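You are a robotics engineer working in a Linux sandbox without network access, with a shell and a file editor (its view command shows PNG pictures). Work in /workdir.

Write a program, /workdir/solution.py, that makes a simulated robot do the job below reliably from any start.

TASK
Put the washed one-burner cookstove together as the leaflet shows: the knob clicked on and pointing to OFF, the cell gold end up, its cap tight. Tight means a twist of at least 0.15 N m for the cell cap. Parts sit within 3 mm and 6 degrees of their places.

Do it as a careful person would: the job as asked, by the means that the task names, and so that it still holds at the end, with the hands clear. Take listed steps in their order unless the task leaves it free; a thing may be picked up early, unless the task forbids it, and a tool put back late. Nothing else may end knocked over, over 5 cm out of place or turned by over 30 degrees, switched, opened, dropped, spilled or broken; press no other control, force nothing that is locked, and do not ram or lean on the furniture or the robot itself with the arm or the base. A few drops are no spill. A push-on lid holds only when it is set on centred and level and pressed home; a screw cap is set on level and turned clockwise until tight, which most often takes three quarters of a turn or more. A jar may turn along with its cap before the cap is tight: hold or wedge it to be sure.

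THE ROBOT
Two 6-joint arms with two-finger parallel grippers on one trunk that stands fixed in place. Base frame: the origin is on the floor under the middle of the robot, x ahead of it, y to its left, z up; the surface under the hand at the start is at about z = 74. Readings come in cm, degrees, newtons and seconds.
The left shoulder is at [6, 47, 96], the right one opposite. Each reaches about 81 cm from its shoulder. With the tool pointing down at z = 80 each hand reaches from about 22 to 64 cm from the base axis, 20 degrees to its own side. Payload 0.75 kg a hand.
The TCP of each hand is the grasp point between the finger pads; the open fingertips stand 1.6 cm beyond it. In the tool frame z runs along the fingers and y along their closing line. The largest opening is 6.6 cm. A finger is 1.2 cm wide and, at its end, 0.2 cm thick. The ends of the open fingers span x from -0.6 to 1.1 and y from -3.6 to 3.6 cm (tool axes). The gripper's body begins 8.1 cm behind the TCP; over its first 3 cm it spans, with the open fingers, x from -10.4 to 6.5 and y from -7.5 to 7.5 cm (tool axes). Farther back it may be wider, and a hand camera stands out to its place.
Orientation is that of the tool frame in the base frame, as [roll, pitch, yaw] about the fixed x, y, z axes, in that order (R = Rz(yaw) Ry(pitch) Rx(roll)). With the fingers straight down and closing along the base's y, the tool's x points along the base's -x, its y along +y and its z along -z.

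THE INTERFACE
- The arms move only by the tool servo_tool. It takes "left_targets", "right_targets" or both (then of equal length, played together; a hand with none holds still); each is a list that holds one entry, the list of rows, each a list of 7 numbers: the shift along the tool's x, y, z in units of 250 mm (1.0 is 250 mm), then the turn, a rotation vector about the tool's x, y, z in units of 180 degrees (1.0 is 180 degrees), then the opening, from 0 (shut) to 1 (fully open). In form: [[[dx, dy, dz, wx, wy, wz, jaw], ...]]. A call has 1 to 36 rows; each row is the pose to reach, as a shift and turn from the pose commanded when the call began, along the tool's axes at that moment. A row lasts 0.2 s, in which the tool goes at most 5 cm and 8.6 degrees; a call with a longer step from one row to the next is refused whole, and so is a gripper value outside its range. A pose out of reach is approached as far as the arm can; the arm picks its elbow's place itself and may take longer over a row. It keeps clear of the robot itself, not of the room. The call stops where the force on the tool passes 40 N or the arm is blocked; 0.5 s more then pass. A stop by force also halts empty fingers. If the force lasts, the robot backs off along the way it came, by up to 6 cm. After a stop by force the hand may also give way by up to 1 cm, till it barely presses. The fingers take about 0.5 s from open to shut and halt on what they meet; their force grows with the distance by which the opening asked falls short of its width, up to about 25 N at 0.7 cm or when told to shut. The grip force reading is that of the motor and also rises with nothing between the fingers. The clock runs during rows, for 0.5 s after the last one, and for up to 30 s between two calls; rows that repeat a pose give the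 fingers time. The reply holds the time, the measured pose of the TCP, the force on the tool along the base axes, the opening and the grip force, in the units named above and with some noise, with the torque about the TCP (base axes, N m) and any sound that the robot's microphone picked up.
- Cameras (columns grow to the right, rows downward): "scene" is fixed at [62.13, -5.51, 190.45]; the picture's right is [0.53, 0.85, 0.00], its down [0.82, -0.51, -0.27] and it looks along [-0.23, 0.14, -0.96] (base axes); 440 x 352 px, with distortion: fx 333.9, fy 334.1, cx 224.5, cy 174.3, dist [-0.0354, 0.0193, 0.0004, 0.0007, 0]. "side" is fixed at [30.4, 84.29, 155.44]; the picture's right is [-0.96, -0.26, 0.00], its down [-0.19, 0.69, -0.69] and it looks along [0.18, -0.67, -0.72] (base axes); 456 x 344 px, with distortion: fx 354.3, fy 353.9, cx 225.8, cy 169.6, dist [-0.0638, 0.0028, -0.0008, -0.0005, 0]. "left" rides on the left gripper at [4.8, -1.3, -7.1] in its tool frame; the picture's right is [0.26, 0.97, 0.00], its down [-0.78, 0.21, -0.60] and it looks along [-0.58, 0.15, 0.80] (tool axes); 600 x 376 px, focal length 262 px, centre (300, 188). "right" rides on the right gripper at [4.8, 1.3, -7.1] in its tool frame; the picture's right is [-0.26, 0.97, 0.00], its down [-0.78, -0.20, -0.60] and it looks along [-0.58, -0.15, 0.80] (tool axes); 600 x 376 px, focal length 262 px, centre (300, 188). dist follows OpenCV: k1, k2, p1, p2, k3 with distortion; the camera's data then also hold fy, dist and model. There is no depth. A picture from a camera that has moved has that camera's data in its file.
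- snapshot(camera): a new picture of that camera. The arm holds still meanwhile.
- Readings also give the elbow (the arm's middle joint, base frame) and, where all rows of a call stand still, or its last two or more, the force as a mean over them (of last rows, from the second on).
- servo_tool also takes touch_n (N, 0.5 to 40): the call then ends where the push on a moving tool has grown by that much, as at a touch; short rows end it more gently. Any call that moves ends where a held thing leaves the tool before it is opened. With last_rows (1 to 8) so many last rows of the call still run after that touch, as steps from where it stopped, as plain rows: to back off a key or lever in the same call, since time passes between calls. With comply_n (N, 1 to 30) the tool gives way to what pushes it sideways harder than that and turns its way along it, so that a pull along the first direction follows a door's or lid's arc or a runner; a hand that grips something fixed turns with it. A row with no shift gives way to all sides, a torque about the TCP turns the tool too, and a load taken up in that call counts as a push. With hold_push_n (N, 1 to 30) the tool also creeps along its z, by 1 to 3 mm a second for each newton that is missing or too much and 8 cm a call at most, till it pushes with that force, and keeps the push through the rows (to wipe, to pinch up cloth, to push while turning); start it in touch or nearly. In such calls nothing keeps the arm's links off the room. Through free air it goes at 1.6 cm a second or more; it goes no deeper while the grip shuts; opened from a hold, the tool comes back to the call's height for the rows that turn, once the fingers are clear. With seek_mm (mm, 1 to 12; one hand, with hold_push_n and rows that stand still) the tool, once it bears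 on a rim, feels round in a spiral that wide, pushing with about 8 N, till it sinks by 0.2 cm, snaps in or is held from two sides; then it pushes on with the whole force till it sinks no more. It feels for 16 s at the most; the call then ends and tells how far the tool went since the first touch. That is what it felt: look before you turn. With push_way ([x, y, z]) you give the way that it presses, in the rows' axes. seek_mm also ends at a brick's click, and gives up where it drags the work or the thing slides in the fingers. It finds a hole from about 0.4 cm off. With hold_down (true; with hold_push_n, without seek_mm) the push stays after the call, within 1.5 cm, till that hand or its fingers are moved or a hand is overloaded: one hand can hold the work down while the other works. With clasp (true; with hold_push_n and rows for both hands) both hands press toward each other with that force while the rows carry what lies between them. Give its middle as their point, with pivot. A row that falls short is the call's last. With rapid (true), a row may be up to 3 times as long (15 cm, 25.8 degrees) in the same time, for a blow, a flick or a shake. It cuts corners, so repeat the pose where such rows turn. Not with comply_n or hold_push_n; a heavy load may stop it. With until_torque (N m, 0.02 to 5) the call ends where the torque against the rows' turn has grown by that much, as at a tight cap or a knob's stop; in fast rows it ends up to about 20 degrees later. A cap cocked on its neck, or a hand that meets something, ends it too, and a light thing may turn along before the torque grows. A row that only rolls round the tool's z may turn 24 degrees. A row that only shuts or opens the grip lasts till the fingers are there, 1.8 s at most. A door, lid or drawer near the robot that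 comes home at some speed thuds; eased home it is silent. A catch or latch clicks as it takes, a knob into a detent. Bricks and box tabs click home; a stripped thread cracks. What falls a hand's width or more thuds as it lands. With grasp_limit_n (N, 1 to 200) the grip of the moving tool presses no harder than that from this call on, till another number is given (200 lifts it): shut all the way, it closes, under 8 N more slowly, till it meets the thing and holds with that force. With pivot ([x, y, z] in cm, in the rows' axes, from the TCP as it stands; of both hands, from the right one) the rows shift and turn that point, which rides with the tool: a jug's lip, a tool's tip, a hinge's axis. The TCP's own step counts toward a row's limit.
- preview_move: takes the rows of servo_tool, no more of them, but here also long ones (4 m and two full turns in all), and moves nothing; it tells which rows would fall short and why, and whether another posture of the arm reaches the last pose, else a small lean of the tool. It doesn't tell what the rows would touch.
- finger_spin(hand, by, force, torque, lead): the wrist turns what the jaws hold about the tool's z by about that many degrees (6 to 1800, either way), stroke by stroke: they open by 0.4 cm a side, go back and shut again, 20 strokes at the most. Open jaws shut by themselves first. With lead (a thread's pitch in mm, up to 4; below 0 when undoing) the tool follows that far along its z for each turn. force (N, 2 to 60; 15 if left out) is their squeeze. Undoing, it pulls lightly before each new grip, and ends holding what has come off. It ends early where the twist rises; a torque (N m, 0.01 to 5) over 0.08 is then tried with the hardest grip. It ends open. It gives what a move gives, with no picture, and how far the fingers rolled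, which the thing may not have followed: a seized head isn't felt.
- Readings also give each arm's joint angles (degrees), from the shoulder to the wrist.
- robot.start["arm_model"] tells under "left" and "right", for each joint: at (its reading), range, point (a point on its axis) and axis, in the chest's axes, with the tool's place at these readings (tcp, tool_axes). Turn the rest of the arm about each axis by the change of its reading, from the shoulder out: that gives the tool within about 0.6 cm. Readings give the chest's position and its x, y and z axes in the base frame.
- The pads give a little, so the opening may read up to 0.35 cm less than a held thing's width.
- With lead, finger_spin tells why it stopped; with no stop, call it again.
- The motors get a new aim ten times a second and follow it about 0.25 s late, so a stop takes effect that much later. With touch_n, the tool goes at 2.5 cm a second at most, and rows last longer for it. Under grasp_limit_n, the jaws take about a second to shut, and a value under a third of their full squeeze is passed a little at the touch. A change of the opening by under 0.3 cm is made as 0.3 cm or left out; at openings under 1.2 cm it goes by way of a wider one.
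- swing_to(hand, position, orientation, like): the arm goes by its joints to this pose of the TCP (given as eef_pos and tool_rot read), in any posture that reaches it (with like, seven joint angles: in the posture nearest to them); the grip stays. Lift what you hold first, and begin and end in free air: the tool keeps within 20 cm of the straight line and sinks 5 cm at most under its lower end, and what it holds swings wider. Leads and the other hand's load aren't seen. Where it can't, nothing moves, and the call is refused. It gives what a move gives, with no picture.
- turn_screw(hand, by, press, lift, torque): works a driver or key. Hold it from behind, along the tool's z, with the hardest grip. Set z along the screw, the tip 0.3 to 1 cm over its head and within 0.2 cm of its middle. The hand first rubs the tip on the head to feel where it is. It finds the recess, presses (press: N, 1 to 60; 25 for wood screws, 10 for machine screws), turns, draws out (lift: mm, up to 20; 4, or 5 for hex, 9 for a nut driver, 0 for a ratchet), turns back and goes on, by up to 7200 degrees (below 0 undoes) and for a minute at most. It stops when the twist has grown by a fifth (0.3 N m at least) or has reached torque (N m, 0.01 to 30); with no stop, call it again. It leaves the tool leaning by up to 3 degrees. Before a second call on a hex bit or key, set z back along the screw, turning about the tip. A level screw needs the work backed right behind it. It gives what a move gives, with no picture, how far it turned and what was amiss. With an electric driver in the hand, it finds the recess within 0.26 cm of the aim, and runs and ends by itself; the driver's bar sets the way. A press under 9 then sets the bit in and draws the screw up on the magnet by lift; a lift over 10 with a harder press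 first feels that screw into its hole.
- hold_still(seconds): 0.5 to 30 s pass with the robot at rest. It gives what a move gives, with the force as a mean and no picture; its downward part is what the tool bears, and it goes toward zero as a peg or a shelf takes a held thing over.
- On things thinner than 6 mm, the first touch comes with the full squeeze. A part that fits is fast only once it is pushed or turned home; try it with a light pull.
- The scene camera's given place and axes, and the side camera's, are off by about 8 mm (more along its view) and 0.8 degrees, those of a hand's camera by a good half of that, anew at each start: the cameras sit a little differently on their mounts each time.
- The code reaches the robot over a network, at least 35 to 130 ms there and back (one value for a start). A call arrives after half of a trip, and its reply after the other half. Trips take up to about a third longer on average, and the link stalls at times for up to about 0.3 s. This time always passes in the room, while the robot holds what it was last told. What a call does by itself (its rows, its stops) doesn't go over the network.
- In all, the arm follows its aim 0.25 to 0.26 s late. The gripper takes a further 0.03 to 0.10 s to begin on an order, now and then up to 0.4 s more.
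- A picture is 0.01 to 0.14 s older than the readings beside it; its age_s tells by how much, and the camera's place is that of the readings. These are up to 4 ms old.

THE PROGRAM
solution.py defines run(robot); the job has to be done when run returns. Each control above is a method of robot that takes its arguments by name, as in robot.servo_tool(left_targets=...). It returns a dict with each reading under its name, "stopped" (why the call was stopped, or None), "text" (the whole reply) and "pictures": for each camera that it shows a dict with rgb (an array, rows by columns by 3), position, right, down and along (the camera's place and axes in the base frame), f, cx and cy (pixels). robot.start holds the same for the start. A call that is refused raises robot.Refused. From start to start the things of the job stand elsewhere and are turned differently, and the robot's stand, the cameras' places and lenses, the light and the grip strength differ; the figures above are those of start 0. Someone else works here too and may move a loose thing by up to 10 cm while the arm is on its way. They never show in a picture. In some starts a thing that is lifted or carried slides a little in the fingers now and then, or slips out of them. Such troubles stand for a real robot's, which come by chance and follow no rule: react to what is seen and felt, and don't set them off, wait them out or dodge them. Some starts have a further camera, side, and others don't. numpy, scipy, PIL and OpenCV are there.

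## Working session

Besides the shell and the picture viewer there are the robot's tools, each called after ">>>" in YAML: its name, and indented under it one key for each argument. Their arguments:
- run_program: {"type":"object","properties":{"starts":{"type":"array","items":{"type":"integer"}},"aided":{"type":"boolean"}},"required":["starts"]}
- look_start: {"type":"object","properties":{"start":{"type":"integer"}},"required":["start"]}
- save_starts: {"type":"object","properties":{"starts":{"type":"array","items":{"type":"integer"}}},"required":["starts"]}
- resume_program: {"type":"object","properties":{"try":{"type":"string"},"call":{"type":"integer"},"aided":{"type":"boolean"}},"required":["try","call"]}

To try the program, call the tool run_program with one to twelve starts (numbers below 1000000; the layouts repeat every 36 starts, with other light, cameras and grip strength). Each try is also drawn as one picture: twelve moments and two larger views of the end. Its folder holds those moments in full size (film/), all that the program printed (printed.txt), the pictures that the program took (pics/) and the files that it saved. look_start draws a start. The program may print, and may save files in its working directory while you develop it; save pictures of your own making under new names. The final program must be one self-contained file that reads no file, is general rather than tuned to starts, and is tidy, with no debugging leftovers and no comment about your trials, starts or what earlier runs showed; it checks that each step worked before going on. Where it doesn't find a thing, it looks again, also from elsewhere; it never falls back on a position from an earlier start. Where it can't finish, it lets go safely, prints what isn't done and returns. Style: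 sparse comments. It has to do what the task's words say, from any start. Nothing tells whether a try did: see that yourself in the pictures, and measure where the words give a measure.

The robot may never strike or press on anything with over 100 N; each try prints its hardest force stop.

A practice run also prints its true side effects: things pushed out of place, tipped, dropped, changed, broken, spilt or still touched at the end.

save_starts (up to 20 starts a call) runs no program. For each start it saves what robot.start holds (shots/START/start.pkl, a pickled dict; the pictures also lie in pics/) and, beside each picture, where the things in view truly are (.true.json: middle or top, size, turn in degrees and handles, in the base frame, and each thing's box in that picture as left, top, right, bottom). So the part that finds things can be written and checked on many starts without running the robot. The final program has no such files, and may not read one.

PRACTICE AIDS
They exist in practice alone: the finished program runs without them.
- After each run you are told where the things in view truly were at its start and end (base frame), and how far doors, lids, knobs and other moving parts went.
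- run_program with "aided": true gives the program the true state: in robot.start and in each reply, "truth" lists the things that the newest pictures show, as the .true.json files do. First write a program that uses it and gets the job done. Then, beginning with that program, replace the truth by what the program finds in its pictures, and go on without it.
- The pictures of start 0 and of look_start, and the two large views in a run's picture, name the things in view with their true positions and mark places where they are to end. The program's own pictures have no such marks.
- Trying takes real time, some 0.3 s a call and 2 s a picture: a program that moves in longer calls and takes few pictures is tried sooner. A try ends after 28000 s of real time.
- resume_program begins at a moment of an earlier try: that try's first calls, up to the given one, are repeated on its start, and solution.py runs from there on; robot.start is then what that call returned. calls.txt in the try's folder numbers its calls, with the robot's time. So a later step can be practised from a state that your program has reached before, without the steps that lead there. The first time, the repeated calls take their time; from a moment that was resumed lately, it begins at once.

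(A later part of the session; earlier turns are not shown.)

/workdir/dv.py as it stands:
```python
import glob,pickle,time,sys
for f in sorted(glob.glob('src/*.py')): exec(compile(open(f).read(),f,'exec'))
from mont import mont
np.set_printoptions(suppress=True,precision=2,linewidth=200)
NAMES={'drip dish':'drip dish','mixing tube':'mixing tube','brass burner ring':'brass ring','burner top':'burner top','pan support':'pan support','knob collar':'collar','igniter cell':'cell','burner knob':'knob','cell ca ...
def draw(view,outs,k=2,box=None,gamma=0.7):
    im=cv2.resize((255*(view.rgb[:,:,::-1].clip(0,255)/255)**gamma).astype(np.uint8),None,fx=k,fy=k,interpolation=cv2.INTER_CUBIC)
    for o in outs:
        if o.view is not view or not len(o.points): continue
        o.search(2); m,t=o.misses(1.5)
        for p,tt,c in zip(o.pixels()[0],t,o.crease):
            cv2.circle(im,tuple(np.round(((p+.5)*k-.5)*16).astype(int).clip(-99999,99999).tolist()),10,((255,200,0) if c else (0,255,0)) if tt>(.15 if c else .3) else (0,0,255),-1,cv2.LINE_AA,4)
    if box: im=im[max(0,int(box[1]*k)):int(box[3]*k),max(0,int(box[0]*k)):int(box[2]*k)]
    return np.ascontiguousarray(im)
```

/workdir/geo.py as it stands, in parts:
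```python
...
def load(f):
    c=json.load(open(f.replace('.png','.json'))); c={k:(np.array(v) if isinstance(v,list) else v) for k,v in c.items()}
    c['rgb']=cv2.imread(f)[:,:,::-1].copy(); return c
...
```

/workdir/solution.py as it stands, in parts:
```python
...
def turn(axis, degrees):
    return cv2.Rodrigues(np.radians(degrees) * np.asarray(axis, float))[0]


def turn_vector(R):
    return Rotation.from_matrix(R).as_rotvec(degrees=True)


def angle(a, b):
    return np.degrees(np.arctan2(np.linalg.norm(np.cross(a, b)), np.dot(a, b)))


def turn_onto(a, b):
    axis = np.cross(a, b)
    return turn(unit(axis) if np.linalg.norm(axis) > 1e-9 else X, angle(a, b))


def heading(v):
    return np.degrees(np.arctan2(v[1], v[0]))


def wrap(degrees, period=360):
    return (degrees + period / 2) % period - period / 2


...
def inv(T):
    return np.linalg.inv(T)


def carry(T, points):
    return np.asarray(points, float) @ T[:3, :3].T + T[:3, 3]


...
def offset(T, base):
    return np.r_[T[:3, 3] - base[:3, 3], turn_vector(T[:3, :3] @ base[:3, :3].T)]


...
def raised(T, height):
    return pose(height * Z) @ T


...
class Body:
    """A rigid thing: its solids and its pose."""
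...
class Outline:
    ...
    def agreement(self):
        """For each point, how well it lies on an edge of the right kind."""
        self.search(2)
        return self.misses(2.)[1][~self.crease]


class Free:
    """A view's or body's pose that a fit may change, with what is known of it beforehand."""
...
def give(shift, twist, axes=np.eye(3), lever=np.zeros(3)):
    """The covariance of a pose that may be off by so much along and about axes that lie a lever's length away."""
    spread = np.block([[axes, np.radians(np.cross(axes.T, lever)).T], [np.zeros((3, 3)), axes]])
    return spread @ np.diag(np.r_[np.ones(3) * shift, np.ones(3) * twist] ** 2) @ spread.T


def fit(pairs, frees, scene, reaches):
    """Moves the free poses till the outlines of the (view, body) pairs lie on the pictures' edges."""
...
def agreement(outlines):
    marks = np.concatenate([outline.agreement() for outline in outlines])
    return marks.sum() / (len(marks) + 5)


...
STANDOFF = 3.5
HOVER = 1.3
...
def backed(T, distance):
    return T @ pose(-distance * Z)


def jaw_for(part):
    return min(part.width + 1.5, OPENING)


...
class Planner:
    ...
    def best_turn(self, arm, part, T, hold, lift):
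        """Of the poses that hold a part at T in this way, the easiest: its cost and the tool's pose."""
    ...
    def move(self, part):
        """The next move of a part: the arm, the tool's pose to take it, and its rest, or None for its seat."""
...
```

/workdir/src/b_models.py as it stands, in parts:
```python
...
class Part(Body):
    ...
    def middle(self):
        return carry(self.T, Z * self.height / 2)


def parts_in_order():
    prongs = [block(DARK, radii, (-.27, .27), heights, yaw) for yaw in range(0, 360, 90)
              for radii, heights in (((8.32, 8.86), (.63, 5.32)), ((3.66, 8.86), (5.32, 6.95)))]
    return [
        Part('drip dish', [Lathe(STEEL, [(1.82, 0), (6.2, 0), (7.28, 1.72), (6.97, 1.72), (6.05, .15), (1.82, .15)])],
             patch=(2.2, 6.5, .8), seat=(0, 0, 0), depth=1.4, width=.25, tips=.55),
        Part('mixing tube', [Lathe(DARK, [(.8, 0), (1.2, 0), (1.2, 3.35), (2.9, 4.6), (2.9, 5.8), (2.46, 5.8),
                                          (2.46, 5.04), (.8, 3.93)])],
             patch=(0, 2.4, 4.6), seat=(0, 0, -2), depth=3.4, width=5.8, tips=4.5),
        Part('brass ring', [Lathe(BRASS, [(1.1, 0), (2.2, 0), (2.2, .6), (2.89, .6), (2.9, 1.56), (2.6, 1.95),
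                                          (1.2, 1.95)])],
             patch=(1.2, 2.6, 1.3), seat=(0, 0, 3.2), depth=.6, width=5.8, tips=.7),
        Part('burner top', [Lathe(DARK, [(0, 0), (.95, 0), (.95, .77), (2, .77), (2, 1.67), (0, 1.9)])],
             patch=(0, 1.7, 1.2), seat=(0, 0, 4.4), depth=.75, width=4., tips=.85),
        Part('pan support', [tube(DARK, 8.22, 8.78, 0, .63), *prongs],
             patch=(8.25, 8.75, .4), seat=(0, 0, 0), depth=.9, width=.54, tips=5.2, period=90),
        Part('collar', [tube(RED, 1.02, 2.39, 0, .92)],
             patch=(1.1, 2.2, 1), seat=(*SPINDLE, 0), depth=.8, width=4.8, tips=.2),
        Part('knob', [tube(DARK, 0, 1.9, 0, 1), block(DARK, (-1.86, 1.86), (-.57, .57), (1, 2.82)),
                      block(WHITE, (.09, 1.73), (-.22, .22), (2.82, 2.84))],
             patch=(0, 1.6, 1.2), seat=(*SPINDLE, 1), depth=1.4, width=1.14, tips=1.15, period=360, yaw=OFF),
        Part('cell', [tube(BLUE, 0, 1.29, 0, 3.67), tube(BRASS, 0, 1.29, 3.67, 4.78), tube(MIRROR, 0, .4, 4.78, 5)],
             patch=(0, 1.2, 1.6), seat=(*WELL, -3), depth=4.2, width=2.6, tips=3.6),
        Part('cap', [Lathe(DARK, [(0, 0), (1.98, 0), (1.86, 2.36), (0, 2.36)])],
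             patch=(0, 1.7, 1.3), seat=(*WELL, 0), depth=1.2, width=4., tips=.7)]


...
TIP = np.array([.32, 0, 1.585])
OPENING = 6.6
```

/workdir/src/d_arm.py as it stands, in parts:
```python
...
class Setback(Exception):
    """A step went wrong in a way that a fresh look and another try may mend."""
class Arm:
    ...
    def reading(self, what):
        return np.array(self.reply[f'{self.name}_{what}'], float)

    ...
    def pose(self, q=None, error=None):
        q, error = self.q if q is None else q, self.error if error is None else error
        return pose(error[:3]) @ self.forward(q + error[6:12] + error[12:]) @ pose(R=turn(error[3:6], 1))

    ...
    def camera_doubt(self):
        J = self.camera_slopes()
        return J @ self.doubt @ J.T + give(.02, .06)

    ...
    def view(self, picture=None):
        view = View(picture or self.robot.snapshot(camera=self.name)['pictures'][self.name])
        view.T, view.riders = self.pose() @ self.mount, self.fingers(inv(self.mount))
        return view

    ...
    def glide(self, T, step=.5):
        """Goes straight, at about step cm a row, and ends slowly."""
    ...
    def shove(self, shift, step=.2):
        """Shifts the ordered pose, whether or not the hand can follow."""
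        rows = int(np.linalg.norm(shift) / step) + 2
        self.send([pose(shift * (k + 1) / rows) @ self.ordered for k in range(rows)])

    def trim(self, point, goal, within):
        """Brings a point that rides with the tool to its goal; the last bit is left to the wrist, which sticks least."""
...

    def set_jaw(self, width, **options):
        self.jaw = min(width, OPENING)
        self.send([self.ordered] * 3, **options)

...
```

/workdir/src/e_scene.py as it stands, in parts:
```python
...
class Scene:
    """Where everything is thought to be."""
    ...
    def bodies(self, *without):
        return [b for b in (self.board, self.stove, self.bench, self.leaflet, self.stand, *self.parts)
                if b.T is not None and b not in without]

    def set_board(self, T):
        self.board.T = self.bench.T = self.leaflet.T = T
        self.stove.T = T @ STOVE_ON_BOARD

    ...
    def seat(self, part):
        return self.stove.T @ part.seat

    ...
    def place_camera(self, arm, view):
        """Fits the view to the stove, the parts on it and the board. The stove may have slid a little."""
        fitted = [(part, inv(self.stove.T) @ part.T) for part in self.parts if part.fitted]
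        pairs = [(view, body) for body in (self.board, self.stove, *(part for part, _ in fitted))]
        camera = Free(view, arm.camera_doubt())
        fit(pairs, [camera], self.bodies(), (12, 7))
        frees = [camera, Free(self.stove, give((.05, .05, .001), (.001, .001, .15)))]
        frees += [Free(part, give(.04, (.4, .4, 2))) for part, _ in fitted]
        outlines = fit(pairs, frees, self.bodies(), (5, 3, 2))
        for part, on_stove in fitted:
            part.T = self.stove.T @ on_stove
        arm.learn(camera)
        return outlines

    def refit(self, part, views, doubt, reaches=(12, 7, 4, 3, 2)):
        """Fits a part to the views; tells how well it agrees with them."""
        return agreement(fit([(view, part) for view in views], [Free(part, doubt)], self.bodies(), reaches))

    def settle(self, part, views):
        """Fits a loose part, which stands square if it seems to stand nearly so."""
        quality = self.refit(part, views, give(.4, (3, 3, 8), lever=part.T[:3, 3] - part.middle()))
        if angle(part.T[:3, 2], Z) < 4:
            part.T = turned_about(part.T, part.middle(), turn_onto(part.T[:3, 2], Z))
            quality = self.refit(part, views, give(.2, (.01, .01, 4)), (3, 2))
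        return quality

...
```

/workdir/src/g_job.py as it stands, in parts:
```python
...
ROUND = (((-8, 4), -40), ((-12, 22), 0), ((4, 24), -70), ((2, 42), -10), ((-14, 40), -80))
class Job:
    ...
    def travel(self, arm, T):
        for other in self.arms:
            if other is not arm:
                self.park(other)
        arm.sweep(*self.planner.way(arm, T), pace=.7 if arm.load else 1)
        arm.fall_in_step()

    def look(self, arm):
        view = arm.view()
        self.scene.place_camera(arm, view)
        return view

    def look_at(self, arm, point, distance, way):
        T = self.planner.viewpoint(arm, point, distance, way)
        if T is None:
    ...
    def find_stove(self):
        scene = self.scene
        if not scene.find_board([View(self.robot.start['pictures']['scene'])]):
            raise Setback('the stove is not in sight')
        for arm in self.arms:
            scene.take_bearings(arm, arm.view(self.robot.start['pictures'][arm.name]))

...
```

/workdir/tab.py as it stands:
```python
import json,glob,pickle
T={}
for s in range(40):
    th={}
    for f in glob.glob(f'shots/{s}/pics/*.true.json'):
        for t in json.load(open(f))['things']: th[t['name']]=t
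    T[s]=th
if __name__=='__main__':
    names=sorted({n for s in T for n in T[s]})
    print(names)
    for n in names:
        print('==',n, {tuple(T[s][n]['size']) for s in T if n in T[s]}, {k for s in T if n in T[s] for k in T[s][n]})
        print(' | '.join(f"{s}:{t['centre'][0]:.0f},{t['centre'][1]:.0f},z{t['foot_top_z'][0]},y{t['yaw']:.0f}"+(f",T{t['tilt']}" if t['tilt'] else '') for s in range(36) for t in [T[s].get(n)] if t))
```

View /workdir/runs/014_start5/film.png

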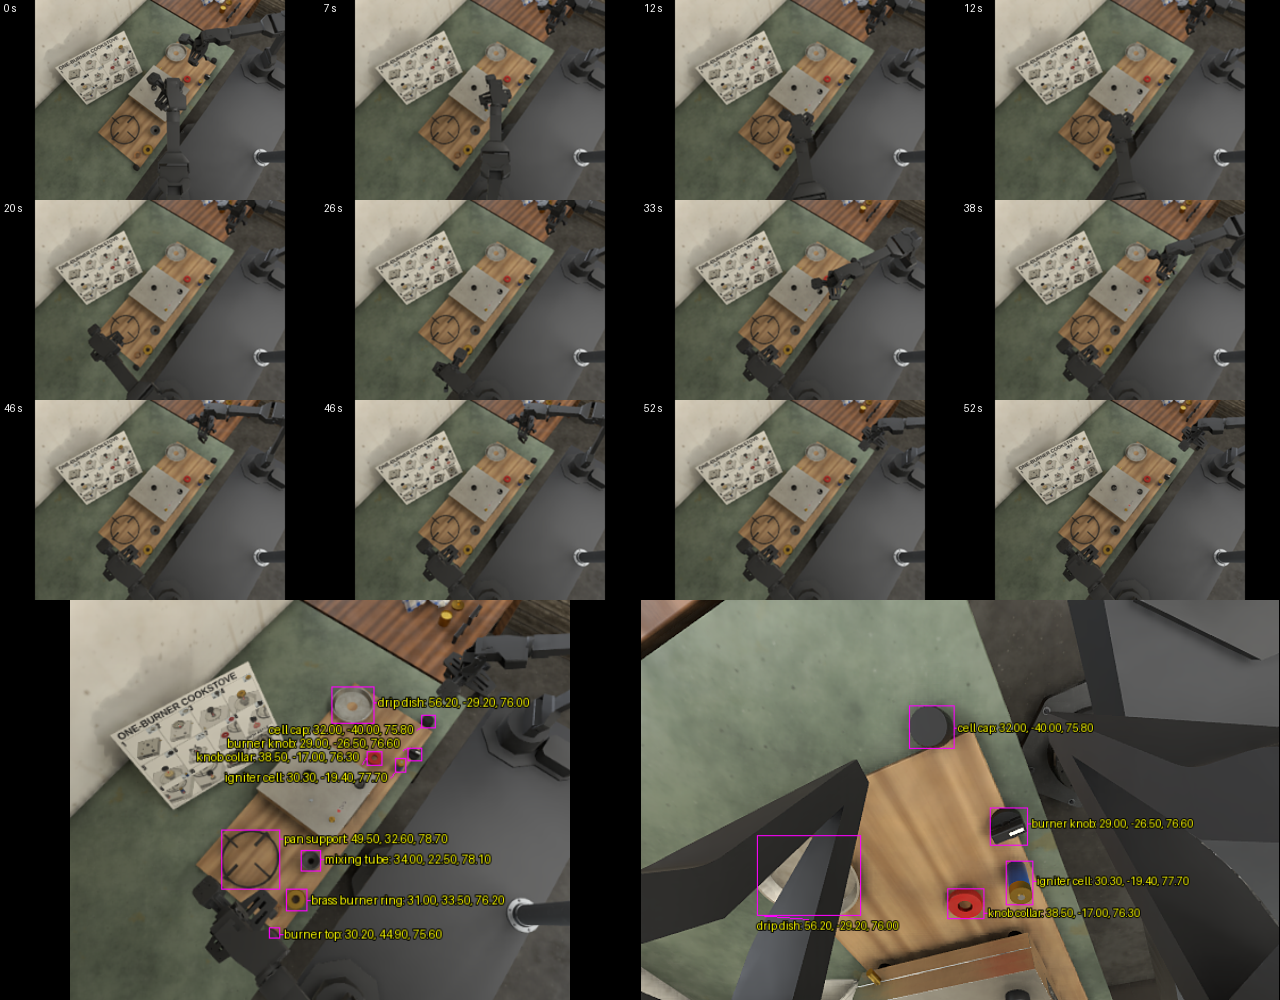

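```bash
cd /workdir && python3 - <<'E'
import re
s=open('src/e_scene.py').read()
s=s.replace("""        camera = Free(view, arm.camera_doubt())
        fit(pairs, [camera], self.bodies(), (12, 7))
""","""        camera, fingers, bodies = Free(view, arm.camera_doubt()), view.riders, self.bodies(arm.load)
        if arm.load:
            view.riders = fingers + [Body('load', arm.load.solids, inv(arm.mount) @ arm.grip)]
        fit(pairs, [camera], bodies, (12, 7))
""").replace("""        outlines = fit(pairs, frees, self.bodies(), (5, 3, 2))
""","""        outlines = fit(pairs, frees, bodies, (5, 3, 2))
        view.riders = fingers
""")
open('src/e_scene.py','w').write(s)
s=open('src/b_models.py').read()
s=s.replace("width=.25, tips=.55","width=.25, tips=.7").replace("width=5.8, tips=.7)","width=5.8, tips=.75)")
open('src/b_models.py','w').write(s)
s=open('src/g_job.py').read()
s=s.replace("""        view = arm.view()
        self.scene.place_camera(arm, view)
        return view
""","""        view = arm.view()
        if arm.load:
            self.scene.place_load(arm, view)
        self.scene.place_camera(arm, view)
        return view
""")
s+='''
    def take(self, arm, part, tool):
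        hold = inv(part.T) @ tool
        arm.jaw = min(jaw_for(part) + .6, OPENING)
        self.travel(arm, backed(tool, STANDOFF))
        arm.set_jaw(arm.jaw)
        if self.scene.settle(part, [self.look(arm)]) < .4:
            part.T = None
            raise Setback('it is not where it was seen')
        tool, arm.jaw = part.T @ hold, jaw_for(part)
        for gap, within in ((1.9, .1), (0, .15)):
            arm.glide(backed(tool, gap))
            arm.trim(TIP, carry(backed(tool, gap), TIP), within)
        arm.set_jaw(0)
        if not max(part.width - .5, .02) < arm.width < part.width + .35:
            raise Setback('the fingers did not close on it')
        part.fitted = False
        arm.load, arm.grip = part, inv(arm.pose()) @ part.T
        arm.grip[1, 3] = inv(hold)[1, 3]
        arm.glide(raised(arm.pose(), min(part.depth, 2.2) + 1), step=.6)
        self.look(arm)

    def aim(self, arm, goal, depth):
        """Brings the load square over its goal, just clear of the rim; gives the goal as the hand best turns it."""
        part = arm.load
        _, tool = self.planner.best_turn(arm, part, raised(goal, .4), inv(arm.grip), depth + HOVER - .4)
        if tool is None:
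            raise Setback('it lies badly in the fingers')
        goal = raised(tool, -.4) @ arm.grip
        self.travel(arm, raised(goal, depth + HOVER) @ inv(arm.grip))
        arm.set_jaw(0)
        self.look(arm)
        arm.glide(raised(goal, depth + .45) @ inv(arm.grip), step=.3)
        self.look(arm)
        arm.trim(arm.grip[:3, 3], goal[:3, 3] + (depth + .25) * Z, .05)
        return goal

    def put(self, arm, goal, depth):
        part = arm.load
        goal = self.aim(arm, goal, depth)
        left = arm.lower(goal[:3, 3], depth)
        self.look(arm)
        self.let_go(arm)
        quality = self.scene.refit(part, [self.look(arm)], give(.2, 3, lever=part.T[:3, 3] - part.middle()), (8, 4, 3, 2))
        return quality

    def let_go(self, arm):
        part, arm.load = arm.load, None
        arm.set_jaw(jaw_for(part))
        arm.glide(backed(arm.pose(), STANDOFF), step=.6)
'''
open('src/g_job.py','w').write(s)
s=open('src/d_arm.py').read()
s=s.replace('''    def set_jaw(self''','''    def lower(self, goal, depth, press=.6):
        """Lowers the load till it bears on something, then eases off; gives how high over the goal it stays."""
        pressed = 0
        while pressed < press:
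            miss = goal - self.load.T[:3, 3]
            step = np.clip(-miss[2] - .3, .35, .45 if -miss[2] > depth - .5 else 1.2)
            self.shove(np.r_[np.clip(.6 * miss[:2], -.15, .15) * (pressed < .25), -step])
            pressed = max(0, pressed + step - (goal - self.load.T[:3, 3] - miss)[2])
        left = self.load.T[2, 3] - goal[2]
        self.shove(pressed * Z)
        return left

    def set_jaw(self''')
open('src/d_arm.py','w').write(s)
E
cat > dev_log.py <<'E'


import pickle, time, traceback
np.set_printoptions(suppress=True, precision=2, linewidth=200)
TNAMES={'drip dish':'drip dish','mixing tube':'mixing tube','brass burner ring':'brass ring','burner top':'burner top','pan support':'pan support','knob collar':'collar','igniter cell':'cell','burner knob':'knob','cell cap':'cap','one-burner stove body':'stove','burner parts board':'board','burner leaflet':'leaflet'}
class Dev:
    lines=[]; looks=[]; truth={}; calls=0; t=0; job=None; depth=0; last=None; start=None
def say(*a):
    Dev.lines.append(f'{Dev.calls:4d} {Dev.t:6.1f} '+'  '*Dev.depth+' '.join(str(x) for x in a))
def note_truth(r):
    t=r.get('truth')
    if t:
        for e in (t['things'] if isinstance(t,dict) else t):
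            if e['name'] in TNAMES: Dev.truth[TNAMES[e['name']]]=dict(e,call=Dev.calls)
class Spy:
    def __init__(self,robot): self.r=robot; self.start=robot.start; self.Refused=robot.Refused; note_truth(robot.start); Dev.start=dict(robot.start)
    def __getattr__(self,name):
        f=getattr(self.r,name)
        def call(**k):
            r=f(**k); Dev.calls+=1; Dev.t=r.get('t',Dev.t); note_truth(r); Dev.last=r
            extra={a:b for a,b in r.items() if not a.startswith(('left','right','chest')) and a not in('t','text','pictures','truth') and b}
            if extra or name not in('servo_tool','snapshot','swing_to'): say('**',name,extra,[l for l in r['text'].split('\n') if not l.startswith(('left','right','chest','t:','truth'))])
            return r
        return call
def world():
    sc=Dev.job.scene
    return pose((*Dev.truth['board']['centre'][:2],75.2))@inv(sc.board.T) if 'board' in Dev.truth else np.eye(4)
def versus(p):
    sc=Dev.job.scene
    if p.T is None: return p.name+' unknown'
    rel=inv(sc.seat(p))@p.T; s=f'{p.name} seat {rel[:3,3]} tilt {turn_vector(turn_onto(Z,rel[:3,2]))[:2].round(1)}'+(f' yaw {wrap(heading(rel[:3,0]),p.period):.1f}' if p.period else '')
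    e=Dev.truth.get(p.name)
    if e and e['call']>=Dev.calls-1: s+=f" | true {e['centre']} T{e['tilt']} y{e['yaw']} err {carry(world(),p.middle())-e['centre']}"
    return s
def trace(cls,name,after=None,before=None):
    f=getattr(cls,name)
    def g(self,*a,**k):
        if before: say('>',name,before(self,*a,**k)); Dev.depth+=1
        try: r=f(self,*a,**k)
        except Setback as e:
            if not hasattr(e,'told'): say('!! Setback',name,e); e.told=1
            raise
        finally:
            if before: Dev.depth-=1
        if after: say(name,after(self,r,*a,**k))
        return r
    setattr(cls,name,g)
def state(a):
    s=f"lag {(a.ordered-a.read)[:3,3]} F {a.reading('wrist_force').round()} w {a.width:.2f}"
    if a.load: s+=f" load {(inv(Dev.job.scene.seat(a.load))@a.load.T)[:3,3]}"
    return s
def after_look(job,view,arm):
    sc=job.scene
    Dev.looks.append(dict(call=Dev.calls,arm=arm.name,picture=Dev.last['pictures'][arm.name],T=view.T,mount=arm.mount,width=arm.width,q=arm.q,error=arm.error.copy(),load=arm.load and arm.load.name,
        poses={b.name:b.T for b in sc.bodies()},fitted=[p.name for p in sc.parts if p.fitted],truth=dict(Dev.truth),prior=Dev.prior))
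    return f"#{len(Dev.looks)-1} {arm.name} q {arm.q.round()} cam {Dev.cam}"+(' '+versus(arm.load) if arm.load else '')
def instrument():
    init=Job.__init__
    def init2(self,robot): Dev.job=self; init(self,robot)
    Job.__init__=init2
    pc=Scene.place_camera
    def place_camera(self,arm,view):
        T0=arm.pose(); Dev.prior=(view.T,arm.camera_doubt()); o=pc(self,arm,view); Dev.cam=f'{agreement(o):.2f} {offset(arm.pose(),T0)}'; return o
    Scene.place_camera=place_camera
    trace(Job,'look',after_look)
    trace(Arm,'glide',lambda s,r,T,*a,**k:f'miss {offset(s.pose(),T)} '+state(s))
    trace(Arm,'shove',lambda s,r,d,*a,**k:f'{np.array(d)} '+state(s))
    trace(Arm,'trim',lambda s,r,p,g,w:f'miss {carry(s.pose(),p)-g} '+state(s),lambda s,p,g,w:carry(s.pose(),p)-g)
    trace(Arm,'set_jaw',lambda s,r,w,**k:f'{w:.1f} '+state(s))
    trace(Job,'travel',lambda s,r,a,T:f'{a.name} to {T[:3,3]} tilt {angle(T[:3,2],-Z):.0f} miss {offset(a.pose(),T)} '+state(a))
    trace(Scene,'settle',lambda s,r,p,v:f'{r:.2f} '+versus(p))
    trace(Scene,'place_load',lambda s,r,a,v:f'{r:.2f} grip moved {offset(a.grip,Dev.grip)}',lambda s,a,v:setattr(Dev,'grip',a.grip) or '')
    trace(Scene,'find_parts',lambda s,r,v,w:'\n'+'\n'.join(versus(p) for p in w),lambda s,v,w:[p.name for p in w])
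    trace(Planner,'move',lambda s,r,p:f'{p.name} {r[0].name} tilt {angle(r[1][:3,2],-Z):.0f} cost {s.cost:.1f} rest {r[2] is not None}')
    trace(Job,'take',None,lambda s,a,p,t:p.name)
def dump():
    open('log.txt','w').write('\n'.join(l for l in Dev.lines if not l.endswith('> place_load '))+'\n')
    pickle.dump((Dev.start,Dev.looks),open('log.pkl','wb'))
def from_truth(job):
    Wi=inv(world())
    for p in job.scene.parts:
        e=Dev.truth.get(p.name)
        if e and not e['tilt']: p.T=Wi@pose((*e['centre'][:2],e['foot_top_z'][0]),turn(Z,e['yaw']))
def harness(body):
    def run(robot):
        instrument()
        try: body(Spy(robot))
        except Exception: say(traceback.format_exc()); print(traceback.format_exc()[-600:])
        finally: dump()
    return run
E
cat >> src/e_scene.py <<'E'
E
python3 - <<'E'
s=open('/workdir/src/e_scene.py').read()
s=s.replace('''    def refit(self''','''    def place_load(self, arm, view):
        """Finds how a part lies in the fingers, between which it can slide and swivel."""
        part, tool = arm.load, arm.pose()
        doubt = give((.3, .05, .3), (2, 6, 2), tool[:3, :3], part.T[:3, 3] - carry(tool, TIP - .5 * Z))
        quality = self.refit(part, [view], doubt, (16, 9, 5, 3, 2))
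        arm.grip = inv(tool) @ part.T
        return quality

    def refit(self''')
open('/workdir/src/e_scene.py','w').write(s)
E
cat > dev_a.py <<'E'
def body(robot):
    job=Job(robot); job.find_stove(); sc=job.scene
    for arm in job.arms:
        for (x,y),way in ROUND[:2]: job.look_at(arm,carry(sc.board.T,(x,y*arm.side,1)),19,way*arm.side)
    robot.snapshot(camera='scene')
    from_truth(job)
    for part in sc.parts[:5]:
        arm,tool,rest=job.planner.move(part)
        job.take(arm,part,tool)
        q=job.put(arm,sc.seat(part),part.depth)
        say('DONE',round(q,2),versus(part)); part.fitted=True
run=harness(body)
E
cat src/*.py dev_log.py dev_a.py > solution.py
cat > h6.py <<'E'
from dv import *
from tab import T as TR
for s in map(int,sys.argv[1:]):
    class R: pass
    R.start=pickle.load(open(f'shots/{s}/start.pkl','rb')); job=Job(R); sc=job.scene
    tr={NAMES[k]:v for k,v in TR[s].items()}; sc.set_board(pose((*tr['board']['centre'][:2],75.2)))
    for p in sc.parts:
        e=tr.get(p.name)
        if e: p.T=pose((*e['centre'][:2],e['foot_top_z'][0] if not e['tilt'] else 75.2),turn(Z,e['yaw']))
    out=[]; t=time.time()
    for p in sc.parts:
        if p.T is None: continue
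        txt=p.name[-4:]+':'
        for k in range(3):
            try: arm,tool,rest=job.planner.move(p)
            except Setback: txt+='FAIL'; break
            txt+=f'{arm.name[0]}{angle(tool[:3,2],-Z):.0f}({job.planner.cost:.0f})'
            if rest is None: break
            p.T=rest
        p.T=sc.seat(p); out.append(txt)
    print(s,tr['board']['centre'][:2],' '.join(out),round(time.time()-t))
E
python3 h6.py 27 0 19 8 7 25 1 4 6 11 16 20
```

```text
27 [45.0, 3.0] dish:r33(1) tube:l18(1) ring:l18(2)  top:l20(2) port:l12(1) llar:r18(1) knob:r20(2) cell:r0(0) cap:r0(0) 3
0 [45.0, 8.0] dish:r33(1) tube:l6(0) ring:l6(0)  top:l6(1) port:l0(0) llar:r30(4) knob:r35(9) cell:r0(0) cap:r0(0) 4
19 [45.0, 13.0] dish:r33(1) tube:l0(0) ring:l0(0)  top:l0(0) port:l0(0) llar:l12(3) knob:r24(12)l0(1) cell:r12(0) cap:r12(1) 4
8 [45.0, -2.0] dish:r33(1) tube:r24(2) ring:l24(3)  top:l24(3) port:l24(2) llar:r6(0) knob:r10(1) cell:r0(0) cap:r0(0) 3
7 [50.0, 8.0] dish:r33(1) tube:l18(1) ring:l18(2)  top:l18(2) port:l12(0) llar:r40(6) knob:r18(11)l0(1) cell:r6(0) cap:r6(1) 3
25 [50.0, 3.0] dish:r33(1) tube:l24(2) ring:l24(3)  top:l24(3) port:l24(2) llar:r24(3) knob:r30(7) cell:r0(0) cap:r0(0) 2
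1 [50.0, -2.0] dish:r33(1) tube:l35(4) ring:l35(4)  top:l35(4) port:l40(6) llar:r12(1) knob:r20(2) cell:r0(0) cap:r0(0) 2
4 [50.0, -7.0] dish:r33(1) tube:r30(3) ring:l45(6)  top:l45(6) port:l30(12)r12(0) llar:r6(0) knob:r10(1) cell:r0(0) cap:r0(0) 3
6 [55.0, -7.0] dish:r33(1) tube:r30(2) ring:l30(13)r30(2)  top:l30(13)r30(2) port:l40(15)r24(2) llar:r12(0) knob:r18(3) cell:r0(0) cap:r0(0) 3
11 [55.0, 3.0] dish:r33(1) tube:l35(4) ring:l35(4)  top:l35(4) port:l35(4) llar:r35(4) knob:r18(13)l12(1) cell:r6(0) cap:r6(0) 2
16 [55.0, 8.0] dish:r33(5) tube:l30(3) ring:l30(3)  top:l30(3) port:l24(2) llar:r45(8) knob:FAIL cell:r18(1) cap:r12(1) 3
20 [55.0, 13.0] dish:FAIL tube:l18(1) ring:l18(2)  top:l18(2) port:l12(0) llar:r40(14)l0(0) knob:l24(4) cell:r24(2) cap:r24(3) 3
```

>>> run_program:
  starts: [27]
  aided: true

```text
start 27: the program ran to its end; ended at 272 s after 190 calls; force stops 0; side effects: none; picture: runs/015_start27/film.png
truly, at the start (base frame, cm): drip dish middle [55.7, -22.8, 76.0], turned -171.0 degrees; mixing tube middle [34.0, 22.5, 78.1], turned -90.0 degrees; brass burner ring middle [36.1, 35.9, 76.2], turned 39.0 degrees; burner top middle [28.8, 46.4, 74.9], turned 53.0 degrees; pan support middle [50.5, 29.0, 78.7], turned -90.0 degrees; knob collar middle [38.5, -17.0, 76.3], turned -90.0 degrees; igniter cell middle [28.7, -1.1, 77.7], turned 96.0 degrees; burner knob middle [30.0, -22.6, 76.6], turned 5.0 degrees; cell cap middle [46.0, -37.9, 76.4], turned 162.0 degrees; one-burner stove body middle [46.2, 1.8, 79.9], turned -90.0 degrees; burner parts board middle [45.0, 3.0, 75.7], turned -90.0 degrees
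truly, at the end (base frame, cm): drip dish middle [50.3, 2.9, 83.0], turned 177.0 degrees; mixing tube middle [50.2, 3.0, 82.9], turned -136.0 degrees; brass burner ring middle [50.3, 3.1, 86.1], turned -32.0 degrees; burner top middle [50.3, 3.1, 87.2], turned -90.0 degrees; pan support middle [50.2, 2.9, 85.7], turned -91.0 degrees; knob collar middle [38.5, -17.0, 76.3], turned -90.0 degrees; igniter cell middle [28.7, -1.1, 77.7], turned 96.0 degrees; burner knob middle [30.0, -22.6, 76.6], turned 5.0 degrees; cell cap middle [46.0, -37.9, 76.4], turned 162.0 degrees; one-burner stove body middle [46.2, 1.8, 79.9], turned -90.0 degrees; burner parts board middle [45.0, 3.0, 75.7], turned -90.0 degrees; burner leaflet middle [80.3, 7.3, 87.3], turned -93.0 degrees
```

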